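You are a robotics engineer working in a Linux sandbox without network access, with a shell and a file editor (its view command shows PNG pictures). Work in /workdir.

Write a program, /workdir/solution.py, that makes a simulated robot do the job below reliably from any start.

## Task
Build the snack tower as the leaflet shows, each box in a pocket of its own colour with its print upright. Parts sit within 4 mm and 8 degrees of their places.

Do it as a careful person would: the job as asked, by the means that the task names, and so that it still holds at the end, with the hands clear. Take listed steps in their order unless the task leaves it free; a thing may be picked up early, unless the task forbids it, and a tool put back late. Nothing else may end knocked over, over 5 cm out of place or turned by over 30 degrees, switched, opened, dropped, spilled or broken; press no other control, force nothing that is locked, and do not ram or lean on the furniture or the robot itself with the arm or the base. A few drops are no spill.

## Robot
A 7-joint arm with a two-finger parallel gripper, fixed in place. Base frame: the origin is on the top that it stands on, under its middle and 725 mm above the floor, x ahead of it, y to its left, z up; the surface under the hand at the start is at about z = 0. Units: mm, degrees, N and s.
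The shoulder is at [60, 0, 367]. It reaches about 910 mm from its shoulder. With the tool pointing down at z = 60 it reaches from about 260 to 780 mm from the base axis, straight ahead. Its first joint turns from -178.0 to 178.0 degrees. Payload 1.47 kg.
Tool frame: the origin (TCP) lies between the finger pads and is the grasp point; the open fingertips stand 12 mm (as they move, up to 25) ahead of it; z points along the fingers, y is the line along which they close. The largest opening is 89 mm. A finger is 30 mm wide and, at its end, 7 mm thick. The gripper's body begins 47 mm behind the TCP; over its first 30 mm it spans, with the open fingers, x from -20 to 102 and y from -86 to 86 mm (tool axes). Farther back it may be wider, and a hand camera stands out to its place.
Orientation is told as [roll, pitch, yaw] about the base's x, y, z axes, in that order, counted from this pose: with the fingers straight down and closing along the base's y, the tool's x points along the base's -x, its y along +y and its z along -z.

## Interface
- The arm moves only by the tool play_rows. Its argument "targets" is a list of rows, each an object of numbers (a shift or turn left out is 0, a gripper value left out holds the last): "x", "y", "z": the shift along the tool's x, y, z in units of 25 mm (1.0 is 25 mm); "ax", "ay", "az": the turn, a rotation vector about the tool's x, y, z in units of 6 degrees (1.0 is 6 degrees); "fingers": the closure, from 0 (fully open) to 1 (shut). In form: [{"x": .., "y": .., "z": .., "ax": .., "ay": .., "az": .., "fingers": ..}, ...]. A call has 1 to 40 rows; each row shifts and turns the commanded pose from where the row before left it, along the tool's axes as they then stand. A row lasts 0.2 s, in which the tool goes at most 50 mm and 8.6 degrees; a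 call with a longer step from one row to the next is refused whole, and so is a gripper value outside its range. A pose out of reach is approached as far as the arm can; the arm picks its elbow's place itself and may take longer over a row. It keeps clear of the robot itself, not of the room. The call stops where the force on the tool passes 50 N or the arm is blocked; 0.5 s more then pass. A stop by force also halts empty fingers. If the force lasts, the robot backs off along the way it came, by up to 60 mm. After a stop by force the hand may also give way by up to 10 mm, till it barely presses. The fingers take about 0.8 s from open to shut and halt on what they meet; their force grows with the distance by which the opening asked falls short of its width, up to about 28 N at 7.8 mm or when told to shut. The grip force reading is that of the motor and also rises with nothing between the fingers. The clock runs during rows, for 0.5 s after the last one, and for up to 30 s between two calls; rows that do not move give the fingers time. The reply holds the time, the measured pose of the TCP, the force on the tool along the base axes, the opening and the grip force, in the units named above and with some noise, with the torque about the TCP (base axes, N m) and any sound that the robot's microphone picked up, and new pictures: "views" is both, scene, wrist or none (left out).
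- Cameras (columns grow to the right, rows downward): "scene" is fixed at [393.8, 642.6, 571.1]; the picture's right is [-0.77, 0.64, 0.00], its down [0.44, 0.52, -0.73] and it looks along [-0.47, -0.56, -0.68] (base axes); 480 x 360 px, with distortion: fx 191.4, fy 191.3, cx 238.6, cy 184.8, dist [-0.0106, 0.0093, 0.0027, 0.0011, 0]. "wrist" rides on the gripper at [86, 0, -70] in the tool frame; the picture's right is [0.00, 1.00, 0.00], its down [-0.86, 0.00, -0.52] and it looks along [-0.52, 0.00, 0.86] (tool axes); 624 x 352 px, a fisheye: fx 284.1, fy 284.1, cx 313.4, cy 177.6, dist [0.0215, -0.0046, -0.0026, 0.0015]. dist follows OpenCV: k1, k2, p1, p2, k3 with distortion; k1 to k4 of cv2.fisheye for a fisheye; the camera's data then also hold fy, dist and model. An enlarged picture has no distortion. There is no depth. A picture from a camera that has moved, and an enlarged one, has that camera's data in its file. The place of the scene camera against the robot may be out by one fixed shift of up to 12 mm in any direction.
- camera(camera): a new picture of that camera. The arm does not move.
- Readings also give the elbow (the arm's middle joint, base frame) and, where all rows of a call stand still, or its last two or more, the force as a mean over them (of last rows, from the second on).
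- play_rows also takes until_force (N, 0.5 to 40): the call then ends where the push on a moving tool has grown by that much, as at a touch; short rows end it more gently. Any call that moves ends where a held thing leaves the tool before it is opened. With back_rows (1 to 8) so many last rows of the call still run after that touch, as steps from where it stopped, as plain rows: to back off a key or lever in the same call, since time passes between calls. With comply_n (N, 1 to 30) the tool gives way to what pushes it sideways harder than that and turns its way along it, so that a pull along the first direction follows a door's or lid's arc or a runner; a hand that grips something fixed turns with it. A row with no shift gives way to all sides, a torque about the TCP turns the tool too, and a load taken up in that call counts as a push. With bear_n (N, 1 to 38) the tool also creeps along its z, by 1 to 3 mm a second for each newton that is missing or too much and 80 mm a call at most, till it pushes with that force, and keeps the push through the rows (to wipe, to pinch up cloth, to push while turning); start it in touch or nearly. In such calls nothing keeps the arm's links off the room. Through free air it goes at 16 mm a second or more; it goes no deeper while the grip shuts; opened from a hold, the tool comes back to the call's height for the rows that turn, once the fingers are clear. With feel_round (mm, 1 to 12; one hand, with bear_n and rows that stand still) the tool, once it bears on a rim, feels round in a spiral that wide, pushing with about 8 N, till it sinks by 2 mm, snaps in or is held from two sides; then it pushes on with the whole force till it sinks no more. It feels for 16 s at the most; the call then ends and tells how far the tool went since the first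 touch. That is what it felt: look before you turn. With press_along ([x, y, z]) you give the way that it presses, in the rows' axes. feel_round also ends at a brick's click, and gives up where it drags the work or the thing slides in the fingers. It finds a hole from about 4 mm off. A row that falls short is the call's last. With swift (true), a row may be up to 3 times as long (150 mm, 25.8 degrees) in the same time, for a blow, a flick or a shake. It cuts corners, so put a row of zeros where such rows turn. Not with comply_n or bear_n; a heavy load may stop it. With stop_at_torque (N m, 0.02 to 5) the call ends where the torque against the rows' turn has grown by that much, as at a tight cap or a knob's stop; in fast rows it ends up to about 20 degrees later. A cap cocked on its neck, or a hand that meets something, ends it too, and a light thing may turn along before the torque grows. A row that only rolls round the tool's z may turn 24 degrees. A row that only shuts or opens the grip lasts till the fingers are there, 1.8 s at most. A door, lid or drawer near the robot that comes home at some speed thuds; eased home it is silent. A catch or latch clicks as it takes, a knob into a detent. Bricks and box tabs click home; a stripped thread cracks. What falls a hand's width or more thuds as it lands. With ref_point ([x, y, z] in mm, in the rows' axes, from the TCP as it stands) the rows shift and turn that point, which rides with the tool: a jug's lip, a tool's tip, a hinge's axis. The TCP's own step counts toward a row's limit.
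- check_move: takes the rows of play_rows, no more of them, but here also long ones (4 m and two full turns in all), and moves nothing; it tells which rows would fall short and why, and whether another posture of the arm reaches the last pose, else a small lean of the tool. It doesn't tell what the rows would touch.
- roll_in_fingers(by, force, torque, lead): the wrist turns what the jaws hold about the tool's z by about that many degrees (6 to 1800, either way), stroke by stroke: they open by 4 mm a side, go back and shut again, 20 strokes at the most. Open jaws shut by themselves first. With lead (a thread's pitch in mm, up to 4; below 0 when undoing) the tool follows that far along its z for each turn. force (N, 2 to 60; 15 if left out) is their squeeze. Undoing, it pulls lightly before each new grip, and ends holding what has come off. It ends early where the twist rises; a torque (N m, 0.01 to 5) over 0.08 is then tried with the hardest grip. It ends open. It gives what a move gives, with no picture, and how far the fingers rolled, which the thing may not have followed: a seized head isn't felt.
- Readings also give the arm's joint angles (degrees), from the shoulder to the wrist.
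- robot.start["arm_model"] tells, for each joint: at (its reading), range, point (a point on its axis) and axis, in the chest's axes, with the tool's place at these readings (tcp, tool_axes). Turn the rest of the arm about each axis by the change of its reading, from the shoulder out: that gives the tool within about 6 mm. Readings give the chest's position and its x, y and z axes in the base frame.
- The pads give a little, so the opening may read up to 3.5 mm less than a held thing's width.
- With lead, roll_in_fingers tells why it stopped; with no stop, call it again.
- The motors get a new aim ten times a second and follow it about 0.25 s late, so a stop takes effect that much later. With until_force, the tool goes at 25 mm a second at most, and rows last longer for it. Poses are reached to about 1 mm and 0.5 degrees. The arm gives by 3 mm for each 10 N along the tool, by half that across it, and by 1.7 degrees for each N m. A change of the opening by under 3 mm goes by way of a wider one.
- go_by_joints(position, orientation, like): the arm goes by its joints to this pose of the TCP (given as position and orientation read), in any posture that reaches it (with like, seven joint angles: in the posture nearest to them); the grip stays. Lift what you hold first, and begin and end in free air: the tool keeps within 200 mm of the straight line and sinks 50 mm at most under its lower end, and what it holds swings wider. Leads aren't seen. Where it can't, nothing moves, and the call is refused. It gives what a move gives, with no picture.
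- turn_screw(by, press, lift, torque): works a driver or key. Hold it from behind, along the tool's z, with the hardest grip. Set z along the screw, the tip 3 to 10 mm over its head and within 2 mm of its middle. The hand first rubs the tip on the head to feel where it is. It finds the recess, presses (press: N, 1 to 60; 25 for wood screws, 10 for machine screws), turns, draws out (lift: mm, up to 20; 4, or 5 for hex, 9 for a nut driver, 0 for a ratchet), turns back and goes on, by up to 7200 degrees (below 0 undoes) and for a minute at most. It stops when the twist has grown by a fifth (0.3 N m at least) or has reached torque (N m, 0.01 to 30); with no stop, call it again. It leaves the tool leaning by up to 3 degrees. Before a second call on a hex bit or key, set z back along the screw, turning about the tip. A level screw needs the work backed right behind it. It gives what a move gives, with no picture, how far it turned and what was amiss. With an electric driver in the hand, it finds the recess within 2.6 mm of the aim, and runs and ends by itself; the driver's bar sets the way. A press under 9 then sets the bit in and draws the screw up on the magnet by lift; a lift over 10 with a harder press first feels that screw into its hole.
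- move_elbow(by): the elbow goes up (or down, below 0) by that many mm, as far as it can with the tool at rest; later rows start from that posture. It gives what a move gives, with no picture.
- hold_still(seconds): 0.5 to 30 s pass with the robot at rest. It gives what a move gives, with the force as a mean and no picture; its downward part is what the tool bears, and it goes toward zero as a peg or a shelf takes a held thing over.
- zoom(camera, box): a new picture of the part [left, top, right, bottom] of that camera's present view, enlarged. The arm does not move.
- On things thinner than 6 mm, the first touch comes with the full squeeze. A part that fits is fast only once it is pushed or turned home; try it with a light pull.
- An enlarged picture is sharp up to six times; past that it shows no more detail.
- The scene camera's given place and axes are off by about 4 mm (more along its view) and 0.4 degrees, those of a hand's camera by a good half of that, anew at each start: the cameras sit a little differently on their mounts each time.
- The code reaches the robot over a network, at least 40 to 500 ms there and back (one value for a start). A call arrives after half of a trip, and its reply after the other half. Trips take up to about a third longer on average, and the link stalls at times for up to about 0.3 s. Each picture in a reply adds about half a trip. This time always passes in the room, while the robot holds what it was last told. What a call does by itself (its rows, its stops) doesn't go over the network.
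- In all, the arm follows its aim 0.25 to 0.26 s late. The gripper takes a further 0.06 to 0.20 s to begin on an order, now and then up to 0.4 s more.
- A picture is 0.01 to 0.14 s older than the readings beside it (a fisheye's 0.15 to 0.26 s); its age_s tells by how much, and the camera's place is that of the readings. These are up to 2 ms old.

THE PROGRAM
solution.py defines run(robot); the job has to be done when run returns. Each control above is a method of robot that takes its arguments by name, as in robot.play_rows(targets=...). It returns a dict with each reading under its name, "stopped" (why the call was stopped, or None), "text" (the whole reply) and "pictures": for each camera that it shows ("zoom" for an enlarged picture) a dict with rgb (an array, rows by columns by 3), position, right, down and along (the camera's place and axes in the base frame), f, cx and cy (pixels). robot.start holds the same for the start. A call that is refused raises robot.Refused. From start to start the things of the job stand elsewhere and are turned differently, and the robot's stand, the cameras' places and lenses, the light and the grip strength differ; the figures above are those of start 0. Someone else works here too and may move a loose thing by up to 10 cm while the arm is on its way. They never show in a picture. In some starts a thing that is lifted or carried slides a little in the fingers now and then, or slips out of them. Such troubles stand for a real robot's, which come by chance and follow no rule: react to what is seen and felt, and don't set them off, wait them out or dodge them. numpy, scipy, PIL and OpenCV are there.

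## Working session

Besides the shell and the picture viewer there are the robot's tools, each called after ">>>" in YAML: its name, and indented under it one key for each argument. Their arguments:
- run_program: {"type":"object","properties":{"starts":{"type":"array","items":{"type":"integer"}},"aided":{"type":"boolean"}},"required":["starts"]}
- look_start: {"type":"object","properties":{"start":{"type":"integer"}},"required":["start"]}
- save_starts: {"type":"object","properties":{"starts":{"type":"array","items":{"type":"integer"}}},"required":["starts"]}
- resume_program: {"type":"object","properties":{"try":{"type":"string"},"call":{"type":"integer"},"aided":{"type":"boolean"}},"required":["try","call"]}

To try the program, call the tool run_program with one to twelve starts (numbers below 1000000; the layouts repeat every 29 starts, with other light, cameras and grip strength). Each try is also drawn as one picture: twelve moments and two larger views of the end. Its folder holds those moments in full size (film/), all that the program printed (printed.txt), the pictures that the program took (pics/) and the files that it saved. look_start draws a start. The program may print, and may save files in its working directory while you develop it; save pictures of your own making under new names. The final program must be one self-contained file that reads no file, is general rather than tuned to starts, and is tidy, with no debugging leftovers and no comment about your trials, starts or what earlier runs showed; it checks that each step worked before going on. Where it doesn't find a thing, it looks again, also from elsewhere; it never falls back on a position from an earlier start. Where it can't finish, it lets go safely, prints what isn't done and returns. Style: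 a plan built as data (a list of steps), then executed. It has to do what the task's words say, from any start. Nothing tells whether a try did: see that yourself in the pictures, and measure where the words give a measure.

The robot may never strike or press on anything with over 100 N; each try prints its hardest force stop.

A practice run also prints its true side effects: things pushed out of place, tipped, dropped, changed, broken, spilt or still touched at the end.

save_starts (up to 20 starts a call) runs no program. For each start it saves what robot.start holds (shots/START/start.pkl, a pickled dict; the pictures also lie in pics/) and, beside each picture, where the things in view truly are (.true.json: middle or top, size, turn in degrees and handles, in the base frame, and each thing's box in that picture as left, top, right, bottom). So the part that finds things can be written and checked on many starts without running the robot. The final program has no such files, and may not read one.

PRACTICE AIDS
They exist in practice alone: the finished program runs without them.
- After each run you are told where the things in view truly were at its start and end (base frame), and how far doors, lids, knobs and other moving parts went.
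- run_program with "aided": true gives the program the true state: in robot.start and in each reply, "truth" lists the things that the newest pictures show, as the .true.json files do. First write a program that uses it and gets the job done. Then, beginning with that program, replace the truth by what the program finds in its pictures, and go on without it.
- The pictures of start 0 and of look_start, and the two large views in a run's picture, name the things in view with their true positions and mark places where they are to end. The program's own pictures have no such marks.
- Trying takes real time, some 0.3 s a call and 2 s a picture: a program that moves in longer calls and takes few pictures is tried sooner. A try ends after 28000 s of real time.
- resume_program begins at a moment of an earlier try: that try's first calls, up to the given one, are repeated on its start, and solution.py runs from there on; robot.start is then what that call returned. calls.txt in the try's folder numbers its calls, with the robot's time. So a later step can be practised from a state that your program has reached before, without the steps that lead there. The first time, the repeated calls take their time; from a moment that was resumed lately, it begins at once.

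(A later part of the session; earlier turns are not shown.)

>>> run_program:
  starts: [21,22,23,24,26,27,28,5,7,14,9,11]
  aided: true

```text
start 21: the program ran to its end; ended at 1490 s after 1005 calls; force stops 0; side effects: none; picture: runs/014_start21/film.png
truly, at the start (base frame, mm): tower base middle [320.0, -311.0, 19.0], turned -85.0 degrees; centre post middle [483.0, -218.0, 21.0], turned -2.0 degrees; red wafer box middle [422.0, 2.0, 48.0], turned -59.0 degrees; blue wafer box middle [524.0, 79.0, 40.0], turned 76.0 degrees; red wafer box middle [351.0, 12.0, 48.0], turned 112.0 degrees; blue wafer box middle [94.0, -392.0, 40.0], turned 53.0 degrees; red wafer box middle [340.0, -95.0, 48.0], turned 176.0 degrees; blue wafer box middle [521.0, 13.0, 40.0], turned 124.0 degrees; red wafer box middle [251.0, -192.0, 15.0], turned 23.0 degrees; blue wafer box middle [311.0, 202.0, 20.0], turned 88.0 degrees; green mint box middle [243.0, -460.0, 28.0], turned -12.0 degrees; green mint box middle [170.0, -349.0, 28.0], turned 170.0 degrees; green mint box middle [130.0, -440.0, 28.0], turned -3.0 degrees; green mint box middle [66.0, -478.0, 28.0], turned -159.0 degrees; upper tier middle [327.0, -783.0, 37.0], turned 27.0 degrees; flower topper middle [423.0, -523.0, 43.0], turned -24.0 degrees
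truly, at the end (base frame, mm): tower base middle [319.0, -308.0, 19.0], turned -86.0 degrees; centre post middle [319.0, -309.0, 62.0], turned 4.0 degrees; red wafer box middle [251.0, -314.0, 52.0], turned 95.0 degrees; blue wafer box middle [370.0, -352.0, 52.0], turned 49.0 degrees; red wafer box middle [323.0, -376.0, 52.0], turned 3.0 degrees; blue wafer box middle [275.0, -360.0, 52.0], turned -40.0 degrees; red wafer box middle [387.0, -304.0, 52.0], turned -86.0 degrees; blue wafer box middle [267.0, -263.0, 52.0], turned -131.0 degrees; green mint box middle [321.0, -360.0, 132.0], turned -177.0 degrees; green mint box middle [267.0, -311.0, 132.0], turned -86.0 degrees; green mint box middle [316.0, -258.0, 132.0], turned 3.0 degrees; green mint box middle [370.0, -306.0, 132.0], turned 94.0 degrees; upper tier middle [318.0, -309.0, 125.0], turned -177.0 degrees; flower topper middle [319.0, -309.0, 167.0], turned -177.0 degrees; snack tower leaflet middle [596.0, -341.0, 133.0], turned -90.0 degrees; tier board middle [312.0, -652.0, 16.0], turned -89.0 degrees

start 22: the program ran to its end; ended at 938 s after 668 calls; force stops 0; side effects: none; picture: runs/014_start22/film.png
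truly, at the start (base frame, mm): tower base middle [336.0, -279.0, 19.0], turned -18.0 degrees; centre post middle [496.0, 162.0, 50.0], turned 74.0 degrees; red wafer box middle [224.0, 241.0, 9.0], turned 34.0 degrees; blue wafer box middle [246.0, 23.0, 48.0], turned 148.0 degrees; red wafer box middle [412.0, -121.0, 40.0], turned -176.0 degrees; blue wafer box middle [320.0, 237.0, 9.0], turned -166.0 degrees; red wafer box middle [139.0, -290.0, 40.0], turned 150.0 degrees; blue wafer box middle [237.0, -71.0, 48.0], turned 175.0 degrees; red wafer box middle [256.0, 79.0, 48.0], turned 54.0 degrees; blue wafer box middle [406.0, -21.0, 48.0], turned -80.0 degrees; green mint box middle [372.0, -486.0, 36.0], turned -70.0 degrees; green mint box middle [122.0, -372.0, 28.0], turned 97.0 degrees; green mint box middle [127.0, -774.0, 28.0], turned -44.0 degrees; green mint box middle [187.0, -799.0, 28.0], turned -123.0 degrees; upper tier middle [441.0, -600.0, 37.0], turned 3.0 degrees; flower topper middle [81.0, -553.0, 35.0], turned 37.0 degrees
truly, at the end (base frame, mm): tower base middle [336.0, -279.0, 19.0], turned -18.0 degrees; red wafer box middle [401.0, -301.0, 52.0], turned 72.0 degrees; blue wafer box middle [397.0, -248.0, 52.0], turned 116.0 degrees; red wafer box middle [314.0, -344.0, 52.0], turned -19.0 degrees; blue wafer box middle [367.0, -341.0, 52.0], turned -153.0 degrees; blue wafer box middle [276.0, -309.0, 52.0], turned 116.0 degrees; green mint box middle [384.0, -296.0, 132.0], turned 70.0 degrees; green mint box middle [318.0, -327.0, 132.0], turned 160.0 degrees; green mint box middle [353.0, -231.0, 132.0], turned 160.0 degrees; green mint box middle [288.0, -261.0, 132.0], turned 71.0 degrees; upper tier middle [336.0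, -279.0, 125.0], turned 160.0 degrees; flower topper middle [336.0, -279.0, 167.0], turned 99.0 degrees; snack tower leaflet middle [593.0, -270.0, 133.0], turned -90.0 degrees; tier board middle [312.0, -589.0, 16.0], turned -91.0 degrees

start 23: the program ran to its end; ended at 2349 s after 847 calls; force stops 0; side effects: none; picture: runs/014_start23/film.png
truly, at the start (base frame, mm): tower base middle [315.0, -359.0, 19.0], turned 27.0 degrees; centre post middle [530.0, 95.0, 50.0], turned -136.0 degrees; red wafer box middle [448.0, 76.0, 40.0], turned 99.0 degrees; blue wafer box middle [314.0, 115.0, 48.0], turned -165.0 degrees; red wafer box middle [460.0, -29.0, 9.0], turned 106.0 degrees; blue wafer box middle [323.0, -105.0, 48.0], turned -24.0 degrees; red wafer box middle [387.0, 78.0, 48.0], turned 88.0 degrees; blue wafer box middle [439.0, -142.0, 40.0], turned 88.0 degrees; red wafer box middle [227.0, 75.0, 48.0], turned -52.0 degrees; blue wafer box middle [261.0, -154.0, 40.0], turned -174.0 degrees; green mint box middle [127.0, -273.0, 28.0], turned -28.0 degrees; green mint box middle [441.0, -508.0, 9.0], turned -19.0 degrees; green mint box middle [31.0, -558.0, 28.0], turned 112.0 degrees; green mint box middle [106.0, -414.0, 28.0], turned 145.0 degrees; upper tier middle [383.0, -738.0, 37.0], turned 3.0 degrees; flower topper middle [227.0, -749.0, 43.0], turned -113.0 degrees
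truly, at the end (base frame, mm): tower base middle [312.0, -358.0, 19.0], turned 28.0 degrees; centre post middle [350.0, -338.0, 52.0], turned -62.0 degrees; red wafer box middle [448.0, 76.0, 40.0], turned 99.0 degrees; blue wafer box middle [314.0, 115.0, 48.0], turned -165.0 degrees; red wafer box middle [460.0, -29.0, 9.0], turned 106.0 degrees; blue wafer box middle [323.0, -105.0, 48.0], turned -24.0 degrees; red wafer box middle [387.0, 78.0, 48.0], turned 88.0 degrees; blue wafer box middle [439.0, -142.0, 40.0], turned 88.0 degrees; red wafer box middle [227.0, 75.0, 48.0], turned -52.0 degrees; blue wafer box middle [261.0, -154.0, 40.0], turned -174.0 degrees; green mint box middle [127.0, -273.0, 28.0], turned -28.0 degrees; green mint box middle [441.0, -508.0, 9.0], turned -19.0 degrees; green mint box middle [31.0, -558.0, 28.0], turned 112.0 degrees; green mint box middle [106.0, -414.0, 28.0], turned 145.0 degrees; upper tier middle [383.0, -738.0, 37.0], turned 3.0 degrees; flower topper middle [227.0, -749.0, 43.0], turned -113.0 degrees
NOT DONE: centre post 
NOT DONE: red boxes in
NOT DONE: blue boxes i
NOT DONE: upper tier o
NOT DONE: green boxes 
NOT DONE: flower into

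start 24: the program ran to its end; ended at 2540 s after 864 calls; force stops 0; side effects: none; picture: runs/014_start24/film.png
truly, at the start (base frame, mm): tower base middle [444.0, -9.0, 19.0], turned -45.0 degrees; centre post middle [475.0, 162.0, 50.0], turned 153.0 degrees; red wafer box middle [402.0, 396.0, 40.0], turned 48.0 degrees; blue wafer box middle [1.0, 300.0, 40.0], turned -80.0 degrees; red wafer box middle [368.0, 109.0, 15.0], turned 4.0 degrees; blue wafer box middle [277.0, -143.0, 40.0], turned 76.0 degrees; red wafer box middle [249.0, 95.0, 48.0], turned -25.0 degrees; blue wafer box middle [445.0, 355.0, 40.0], turned -74.0 degrees; red wafer box middle [467.0, 194.0, 20.0], turned 177.0 degrees; blue wafer box middle [301.0, 40.0, 40.0], turned 14.0 degrees; green mint box middle [614.0, 17.0, 28.0], turned -169.0 degrees; green mint box middle [668.0, -168.0, 36.0], turned -177.0 degrees; green mint box middle [514.0, -432.0, 28.0], turned 180.0 degrees; green mint box middle [759.0, -344.0, 36.0], turned -39.0 degrees; upper tier middle [348.0, -272.0, 29.0], turned 97.0 degrees; flower topper middle [588.0, -71.0, 35.0], turned -142.0 degrees
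truly, at the end (base frame, mm): tower base middle [444.0, -9.0, 19.0], turned -45.0 degrees; centre post middle [475.0, 162.0, 50.0], turned 153.0 degrees; red wafer box middle [402.0, 396.0, 40.0], turned 48.0 degrees; blue wafer box middle [1.0, 300.0, 40.0], turned -80.0 degrees; red wafer box middle [368.0, 109.0, 15.0], turned 4.0 degrees; blue wafer box middle [277.0, -143.0, 40.0], turned 76.0 degrees; red wafer box middle [249.0, 95.0, 48.0], turned -25.0 degrees; blue wafer box middle [445.0, 355.0, 40.0], turned -74.0 degrees; red wafer box middle [467.0, 194.0, 20.0], turned 177.0 degrees; blue wafer box middle [301.0, 40.0, 40.0], turned 14.0 degrees; green mint box middle [614.0, 17.0, 28.0], turned -169.0 degrees; green mint box middle [668.0, -168.0, 36.0], turned -177.0 degrees; green mint box middle [514.0, -432.0, 28.0], turned 180.0 degrees; green mint box middle [759.0, -344.0, 36.0], turned -39.0 degrees; upper tier middle [348.0, -272.0, 29.0], turned 97.0 degrees; flower topper middle [588.0, -71.0, 35.0], turned -142.0 degrees
NOT DONE: centre post 
NOT DONE: red boxes in
NOT DONE: blue boxes i
NOT DONE: upper tier o
NOT DONE: green boxes 
NOT DONE: flower into

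start 26: the program ran to its end; ended at 1039 s after 654 calls; force stops 0; side effects: none; picture: runs/014_start26/film.png
truly, at the start (base frame, mm): tower base middle [306.0, -321.0, 19.0], turned -87.0 degrees; centre post middle [370.0, -146.0, 58.0], turned -56.0 degrees; red wafer box middle [195.0, 94.0, 48.0], turned 109.0 degrees; blue wafer box middle [201.0, 191.0, 40.0], turned -54.0 degrees; red wafer box middle [78.0, -323.0, 40.0], turned 34.0 degrees; blue wafer box middle [86.0, -252.0, 40.0], turned 70.0 degrees; red wafer box middle [480.0, -126.0, 40.0], turned 150.0 degrees; blue wafer box middle [243.0, -102.0, 48.0], turned -55.0 degrees; red wafer box middle [459.0, -280.0, 40.0], turned 171.0 degrees; blue wafer box middle [442.0, 70.0, 9.0], turned 65.0 degrees; green mint box middle [328.0, -500.0, 36.0], turned -134.0 degrees; green mint box middle [76.0, -469.0, 28.0], turned 88.0 degrees; green mint box middle [61.0, -659.0, 28.0], turned 4.0 degrees; green mint box middle [201.0, -776.0, 9.0], turned 120.0 degrees; upper tier middle [369.0, -757.0, 37.0], turned -148.0 degrees; flower topper middle [101.0, -592.0, 35.0], turned -31.0 degrees
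truly, at the end (base frame, mm): tower base middle [307.0, -321.0, 19.0], turned -87.0 degrees; centre post middle [307.0, -321.0, 62.0], turned -87.0 degrees; blue wafer box middle [357.0, -366.0, 52.0], turned -134.0 degrees; red wafer box middle [374.0, -318.0, 52.0], turned -87.0 degrees; blue wafer box middle [261.0, -371.0, 52.0], turned -41.0 degrees; red wafer box middle [311.0, -390.0, 52.0], turned -176.0 degrees; green mint box middle [310.0, -373.0, 132.0], turned 2.0 degrees; green mint box middle [358.0, -318.0, 132.0], turned 92.0 degrees; green mint box middle [256.0, -323.0, 132.0], turned -87.0 degrees; green mint box middle [305.0, -270.0, 132.0], turned -177.0 degrees; upper tier middle [307.0, -321.0, 125.0], turned 3.0 degrees; flower topper middle [307.0, -321.0, 167.0], turned 2.0 degrees; tier board middle [310.0, -614.0, 16.0], turned -94.0 degrees; snack tower leaflet middle [602.0, -389.0, 133.0], turned -90.0 degrees

start 27: the program ran to its end; ended at 1041 s after 688 calls; force stops 0; side effects: none; picture: runs/014_start27/film.png
truly, at the start (base frame, mm): tower base middle [356.0, -283.0, 19.0], turned -158.0 degrees; centre post middle [313.0, -113.0, 50.0], turned 167.0 degrees; red wafer box middle [366.0, 236.0, 9.0], turned 38.0 degrees; blue wafer box middle [259.0, 113.0, 48.0], turned 32.0 degrees; red wafer box middle [233.0, 244.0, 40.0], turned 149.0 degrees; blue wafer box middle [136.0, -277.0, 40.0], turned -52.0 degrees; red wafer box middle [250.0, -87.0, 48.0], turned 60.0 degrees; blue wafer box middle [349.0, 46.0, 48.0], turned 124.0 degrees; red wafer box middle [491.0, 9.0, 9.0], turned -73.0 degrees; blue wafer box middle [524.0, 66.0, 40.0], turned 3.0 degrees; green mint box middle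 [107.0, -512.0, 28.0], turned -172.0 degrees; green mint box middle [-18.0, -545.0, 28.0], turned 14.0 degrees; green mint box middle [287.0, -491.0, 36.0], turned -141.0 degrees; green mint box middle [159.0, -697.0, 9.0], turned 127.0 degrees; upper tier middle [414.0, -708.0, 37.0], turned 48.0 degrees; flower topper middle [470.0, -476.0, 24.0], turned -152.0 degrees
truly, at the end (base frame, mm): tower base middle [356.0, -283.0, 19.0], turned -158.0 degrees; red wafer box middle [381.0, -347.0, 52.0], turned 22.0 degrees; blue wafer box middle [330.0, -347.0, 52.0], turned -23.0 degrees; red wafer box middle [420.0, -258.0, 52.0], turned 112.0 degrees; red wafer box middle [292.0, -309.0, 52.0], turned -68.0 degrees; blue wafer box middle [419.0, -309.0, 52.0], turned 67.0 degrees; green mint box middle [374.0, -332.0, 132.0], turned -159.0 degrees; green mint box middle [404.0, -265.0, 132.0], turned 111.0 degrees; green mint box middle [308.0, -302.0, 132.0], turned 112.0 degrees; green mint box middle [337.0, -236.0, 132.0], turned -159.0 degrees; upper tier middle [356.0, -283.0, 125.0], turned -69.0 degrees; flower topper middle [356.0, -283.0, 167.0], turned -128.0 degrees; snack tower leaflet middle [601.0, -344.0, 133.0], turned -89.0 degrees; tier board middle [317.0, -591.0, 16.0], turned -86.0 degrees

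start 28: the program ran to its end; ended at 1065 s after 676 calls; force stops 0; side effects: none; picture: runs/014_start28/film.png
truly, at the start (base frame, mm): tower base middle [314.0, 96.0, 19.0], turned -89.0 degrees; centre post middle [237.0, 323.0, 58.0], turned 39.0 degrees; red wafer box middle [151.0, 586.0, 40.0], turned 124.0 degrees; blue wafer box middle [240.0, 501.0, 48.0], turned -165.0 degrees; red wafer box middle [518.0, 430.0, 40.0], turned 106.0 degrees; blue wafer box middle [297.0, 515.0, 48.0], turned -9.0 degrees; red wafer box middle [330.0, 459.0, 48.0], turned -94.0 degrees; blue wafer box middle [157.0, 307.0, 48.0], turned 25.0 degrees; red wafer box middle [199.0, 434.0, 48.0], turned -30.0 degrees; blue wafer box middle [462.0, 586.0, 40.0], turned 32.0 degrees; green mint box middle [177.0, 15.0, 28.0], turned 3.0 degrees; green mint box middle [203.0, -35.0, 28.0], turned 13.0 degrees; green mint box middle [100.0, -255.0, 28.0], turned 66.0 degrees; green mint box middle [406.0, -63.0, 9.0], turned 16.0 degrees; upper tier middle [358.0, -358.0, 37.0], turned -150.0 degrees; flower topper middle [278.0, -114.0, 43.0], turned -73.0 degrees
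truly, at the end (base frame, mm): tower base middle [312.0, 95.0, 19.0], turned -89.0 degrees; centre post middle [312.0, 95.0, 62.0], turned 1.0 degrees; red wafer box middle [311.0, 162.0, 52.0], turned 180.0 degrees; blue wafer box middle [265.0, 46.0, 52.0], turned 135.0 degrees; red wafer box middle [380.0, 97.0, 52.0], turned -90.0 degrees; blue wafer box middle [263.0, 143.0, 52.0], turned 45.0 degrees; red wafer box middle [244.0, 95.0, 52.0], turned -90.0 degrees; blue wafer box middle [360.0, 143.0, 52.0], turned -45.0 degrees; red wafer box middle [313.0, 27.0, 52.0], turned 179.0 degrees; blue wafer box middle [361.0, 48.0, 52.0], turned -135.0 degrees; green mint box middle [261.0, 96.0, 132.0], turned 91.0 degrees; green mint box middle [363.0, 96.0, 132.0], turned 88.0 degrees; green mint box middle [314.0, 45.0, 132.0], turned -179.0 degrees; green mint box middle [311.0, 147.0, 132.0], turned -179.0 degrees; upper tier middle [312.0, 95.0, 125.0], turned -89.0 degrees; flower topper middle [313.0, 95.0, 167.0], turned 91.0 degrees

start 5: the program ran to its end; ended at 899 s after 537 calls; force stops 0; side effects: none; picture: runs/014_start5/film.png
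truly, at the start (base frame, mm): tower base middle [323.0, -280.0, 19.0], turned 79.0 degrees; centre post middle [452.0, -73.0, 50.0], turned 13.0 degrees; red wafer box middle [466.0, 99.0, 40.0], turned -1.0 degrees; blue wafer box middle [335.0, 101.0, 48.0], turned 2.0 degrees; red wafer box middle [379.0, -126.0, 40.0], turned 37.0 degrees; blue wafer box middle [344.0, 48.0, 48.0], turned -149.0 degrees; red wafer box middle [479.0, 198.0, 9.0], turned 109.0 degrees; blue wafer box middle [589.0, 1.0, 40.0], turned 16.0 degrees; red wafer box middle [283.0, 232.0, 9.0], turned -12.0 degrees; blue wafer box middle [254.0, -80.0, 48.0], turned 4.0 degrees; green mint box middle [139.0, -285.0, 28.0], turned -99.0 degrees; green mint box middle [87.0, -343.0, 28.0], turned -95.0 degrees; green mint box middle [78.0, -290.0, 28.0], turned 85.0 degrees; green mint box middle [136.0, -565.0, 18.0], turned -177.0 degrees; upper tier middle [438.0, -618.0, 37.0], turned -64.0 degrees; flower topper middle [158.0, -727.0, 35.0], turned -112.0 degrees
truly, at the end (base frame, mm): tower base middle [322.0, -280.0, 19.0], turned 79.0 degrees; centre post middle [323.0, -280.0, 62.0], turned 79.0 degrees; red wafer box middle [309.0, -347.0, 52.0], turned -11.0 degrees; blue wafer box middle [284.0, -224.0, 52.0], turned 33.0 degrees; red wafer box middle [334.0, -212.0, 52.0], turned -11.0 degrees; blue wafer box middle [378.0, -241.0, 52.0], turned 125.0 degrees; red wafer box middle [389.0, -293.0, 52.0], turned 79.0 degrees; blue wafer box middle [361.0, -337.0, 52.0], turned -146.0 degrees; red wafer box middle [255.0, -268.0, 52.0], turned -101.0 degrees; blue wafer box middle [267.0, -318.0, 52.0], turned -55.0 degrees; green mint box middle [273.0, -269.0,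 132.0], turned -102.0 degrees; green mint box middle [311.0, -330.0, 132.0], turned -13.0 degrees; green mint box middle [332.0, -231.0, 132.0], turned 168.0 degrees; green mint box middle [371.0, -291.0, 132.0], turned -102.0 degrees; upper tier middle [322.0, -280.0, 125.0], turned 168.0 degrees; flower topper middle [322.0, -280.0, 167.0], turned 138.0 degrees

start 7: the program ran to its end; ended at 944 s after 598 calls; force stops 0; side effects: none; picture: runs/014_start7/film.png
truly, at the start (base frame, mm): tower base middle [475.0, 21.0, 19.0], turned -46.0 degrees; centre post middle [24.0, 265.0, 50.0], turned -4.0 degrees; red wafer box middle [267.0, 192.0, 48.0], turned 154.0 degrees; blue wafer box middle [190.0, 469.0, 40.0], turned -123.0 degrees; red wafer box middle [260.0, 316.0, 48.0], turned 80.0 degrees; blue wafer box middle [336.0, 360.0, 40.0], turned -168.0 degrees; red wafer box middle [378.0, 284.0, 40.0], turned 64.0 degrees; blue wafer box middle [379.0, 125.0, 40.0], turned -99.0 degrees; red wafer box middle [286.0, 42.0, 40.0], turned 64.0 degrees; blue wafer box middle [439.0, 223.0, 40.0], turned 138.0 degrees; green mint box middle [614.0, -440.0, 28.0], turned 126.0 degrees; green mint box middle [465.0, -363.0, 28.0], turned -15.0 degrees; green mint box middle [679.0, -15.0, 9.0], turned -146.0 degrees; green mint box middle [672.0, -435.0, 28.0], turned 166.0 degrees; upper tier middle [769.0, -283.0, 37.0], turned 63.0 degrees; flower topper middle [319.0, -200.0, 35.0], turned -110.0 degrees
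truly, at the end (base frame, mm): tower base middle [474.0, 22.0, 19.0], turned -46.0 degrees; centre post middle [475.0, 22.0, 62.0], turned -136.0 degrees; blue wafer box middle [473.0, -46.0, 52.0], turned 179.0 degrees; red wafer box middle [521.0, -27.0, 52.0], turned 44.0 degrees; blue wafer box middle [542.0, 21.0, 52.0], turned 88.0 degrees; red wafer box middle [524.0, 68.0, 52.0], turned -47.0 degrees; blue wafer box middle [406.0, 23.0, 52.0], turned -91.0 degrees; red wafer box middle [427.0, 71.0, 52.0], turned 43.0 degrees; blue wafer box middle [476.0, 90.0, 52.0], turned 178.0 degrees; green mint box middle [440.0, 59.0, 132.0], turned 43.0 degrees; green mint box middle [511.0, 58.0, 132.0], turned 134.0 degrees; green mint box middle [439.0, -13.0, 132.0], turned 134.0 degrees; green mint box middle [511.0, -15.0, 132.0], turned 43.0 degrees; upper tier middle [475.0, 22.0, 125.0], turned -46.0 degrees; flower topper middle [475.0, 22.0, 167.0], turned -45.0 degrees; snack tower leaflet middle [645.0, 193.0, 133.0], turned -45.0 degrees

start 14: the program ran to its end; ended at 739 s after 452 calls; force stops 0; side effects: none; picture: runs/014_start14/film.png
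truly, at the start (base frame, mm): tower base middle [515.0, -150.0, 19.0], turned -45.0 degrees; centre post middle [195.0, 255.0, 50.0], turned -35.0 degrees; red wafer box middle [176.0, 117.0, 48.0], turned 134.0 degrees; blue wafer box middle [470.0, 168.0, 40.0], turned 81.0 degrees; red wafer box middle [363.0, -192.0, 40.0], turned 97.0 degrees; blue wafer box middle [265.0, 19.0, 48.0], turned 125.0 degrees; red wafer box middle [508.0, 82.0, 40.0], turned 158.0 degrees; blue wafer box middle [458.0, -19.0, 40.0], turned -107.0 degrees; red wafer box middle [563.0, 11.0, 40.0], turned 166.0 degrees; blue wafer box middle [271.0, 110.0, 48.0], turned 180.0 degrees; green mint box middle [534.0, -325.0, 28.0], turned -32.0 degrees; green mint box middle [854.0, -164.0, 28.0], turned 46.0 degrees; green mint box middle [661.0, -209.0, 28.0], turned -98.0 degrees; green mint box middle [573.0, -459.0, 9.0], turned -23.0 degrees; upper tier middle [783.0, -402.0, 37.0], turned 65.0 degrees; flower topper middle [567.0, -554.0, 35.0], turned 61.0 degrees
truly, at the end (base frame, mm): tower base middle [515.0, -149.0, 19.0], turned -46.0 degrees; blue wafer box middle [447.0, -148.0, 52.0], turned -91.0 degrees; red wafer box middle [467.0, -100.0, 52.0], turned -137.0 degrees; blue wafer box middle [514.0, -216.0, 52.0], turned -1.0 degrees; red wafer box middle [465.0, -196.0, 52.0], turned 134.0 degrees; red wafer box middle [562.0, -196.0, 52.0], turned 44.0 degrees; green mint box middle [551.0, -184.0, 132.0], turned -136.0 degrees; green mint box middle [854.0, -164.0, 28.0], turned 46.0 degrees; green mint box middle [551.0, -112.0, 132.0], turned 134.0 degrees; green mint box middle [479.0, -184.0, 132.0], turned 135.0 degrees; upper tier middle [514.0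, -148.0, 125.0], turned -46.0 degrees; flower topper middle [567.0, -554.0, 35.0], turned 61.0 degrees; snack tower leaflet middle [728.0, 48.0, 133.0], turned -45.0 degrees; tier board middle [730.0, -380.0, 16.0], turned -45.0 degrees
NOT DONE: green boxes 
NOT DONE: flower into

start 9: the program ran to its end; ended at 1188 s after 767 calls; force stops 0; side effects: none; picture: runs/014_start9/film.png
truly, at the start (base frame, mm): tower base middle [359.0, -272.0, 19.0], turned 84.0 degrees; centre post middle [483.0, -33.0, 21.0], turned 107.0 degrees; red wafer box middle [271.0, 73.0, 48.0], turned 76.0 degrees; blue wafer box middle [576.0, 87.0, 40.0], turned -3.0 degrees; red wafer box middle [494.0, 85.0, 9.0], turned 109.0 degrees; blue wafer box middle [130.0, -345.0, 40.0], turned 68.0 degrees; red wafer box middle [339.0, 73.0, 48.0], turned -64.0 degrees; blue wafer box middle [424.0, 218.0, 40.0], turned 136.0 degrees; red wafer box middle [233.0, -5.0, 48.0], turned 175.0 degrees; blue wafer box middle [298.0, -118.0, 40.0], turned 132.0 degrees; green mint box middle [576.0, -529.0, 28.0], turned -139.0 degrees; green mint box middle [188.0, -440.0, 9.0], turned -27.0 degrees; green mint box middle [206.0, -318.0, 28.0], turned -43.0 degrees; green mint box middle [166.0, -549.0, 36.0], turned 10.0 degrees; upper tier middle [330.0, -727.0, 37.0], turned -21.0 degrees; flower topper middle [447.0, -429.0, 35.0], turned 86.0 degrees
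truly, at the end (base frame, mm): tower base middle [348.0, -269.0, 19.0], turned 84.0 degrees; centre post middle [349.0, -269.0, 62.0], turned -95.0 degrees; red wafer box middle [342.0, -336.0, 52.0], turned -5.0 degrees; blue wafer box middle [392.0, -321.0, 52.0], turned -141.0 degrees; red wafer box middle [416.0, -276.0, 52.0], turned 84.0 degrees; blue wafer box middle [401.0, -226.0, 52.0], turned 129.0 degrees; blue wafer box middle [295.0, -311.0, 52.0], turned 129.0 degrees; green mint box middle [399.0, -274.0, 132.0], turned -95.0 degrees; green mint box middle [298.0, -263.0, 132.0], turned -96.0 degrees; green mint box middle [353.0, -217.0, 132.0], turned 174.0 degrees; green mint box middle [343.0, -320.0, 132.0], turned -6.0 degrees; upper tier middle [349.0, -269.0, 125.0], turned 174.0 degrees; flower topper middle [349.0, -270.0, 167.0], turned 144.0 degrees; snack tower leaflet middle [593.0, -270.0, 133.0], turned -90.0 degrees; tier board middle [277.0, -611.0, 16.0], turned -87.0 degrees

start 11: the program ran to its end; ended at 1442 s after 823 calls; force stops 0; side effects: none; picture: runs/014_start11/film.png
truly, at the start (base frame, mm): tower base middle [337.0, 371.0, 19.0], turned 4.0 degrees; centre post middle [-181.0, 208.0, 50.0], turned 150.0 degrees; red wafer box middle [90.0, 335.0, 48.0], turned 155.0 degrees; blue wafer box middle [72.0, 264.0, 48.0], turned 174.0 degrees; red wafer box middle [184.0, 244.0, 9.0], turned -171.0 degrees; blue wafer box middle [-92.0, 269.0, 48.0], turned 168.0 degrees; red wafer box middle [207.0, 315.0, 9.0], turned 61.0 degrees; blue wafer box middle [50.0, 569.0, 40.0], turned 94.0 degrees; red wafer box middle [-95.0, 499.0, 20.0], turned 96.0 degrees; blue wafer box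 middle [133.0, 470.0, 40.0], turned -24.0 degrees; green mint box middle [629.0, 485.0, 18.0], turned -102.0 degrees; green mint box middle [502.0, 420.0, 36.0], turned -8.0 degrees; green mint box middle [651.0, 130.0, 9.0], turned -173.0 degrees; green mint box middle [373.0, 142.0, 28.0], turned -143.0 degrees; upper tier middle [722.0, 338.0, 37.0], turned -1.0 degrees; flower topper middle [540.0, 308.0, 43.0], turned -30.0 degrees
truly, at the end (base frame, mm): tower base middle [337.0, 371.0, 19.0], turned 4.0 degrees; centre post middle [337.0, 371.0, 62.0], turned 94.0 degrees; red wafer box middle [340.0, 302.0, 52.0], turned 4.0 degrees; blue wafer box middle [286.0, 415.0, 52.0], turned 50.0 degrees; red wafer box middle [333.0, 438.0, 52.0], turned 3.0 degrees; blue wafer box middle [382.0, 422.0, 52.0], turned 138.0 degrees; red wafer box middle [405.0, 376.0, 52.0], turned -87.0 degrees; blue wafer box middle [388.0, 327.0, 52.0], turned -131.0 degrees; green mint box middle [342.0, 321.0, 132.0], turned -176.0 degrees; green mint box middle [333.0, 421.0, 132.0], turned -176.0 degrees; green mint box middle [388.0, 375.0, 132.0], turned 94.0 degrees; green mint box middle [286.0, 367.0, 132.0], turned -86.0 degrees; upper tier middle [337.0, 371.0, 125.0], turned -176.0 degrees; flower topper middle [336.0, 371.0, 167.0], turned 6.0 degrees; snack tower leaflet middle [414.0, 596.0, 133.0], turned -1.0 degrees; tier board middle [635.0, 298.0, 16.0], turned 0.0 degrees
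```

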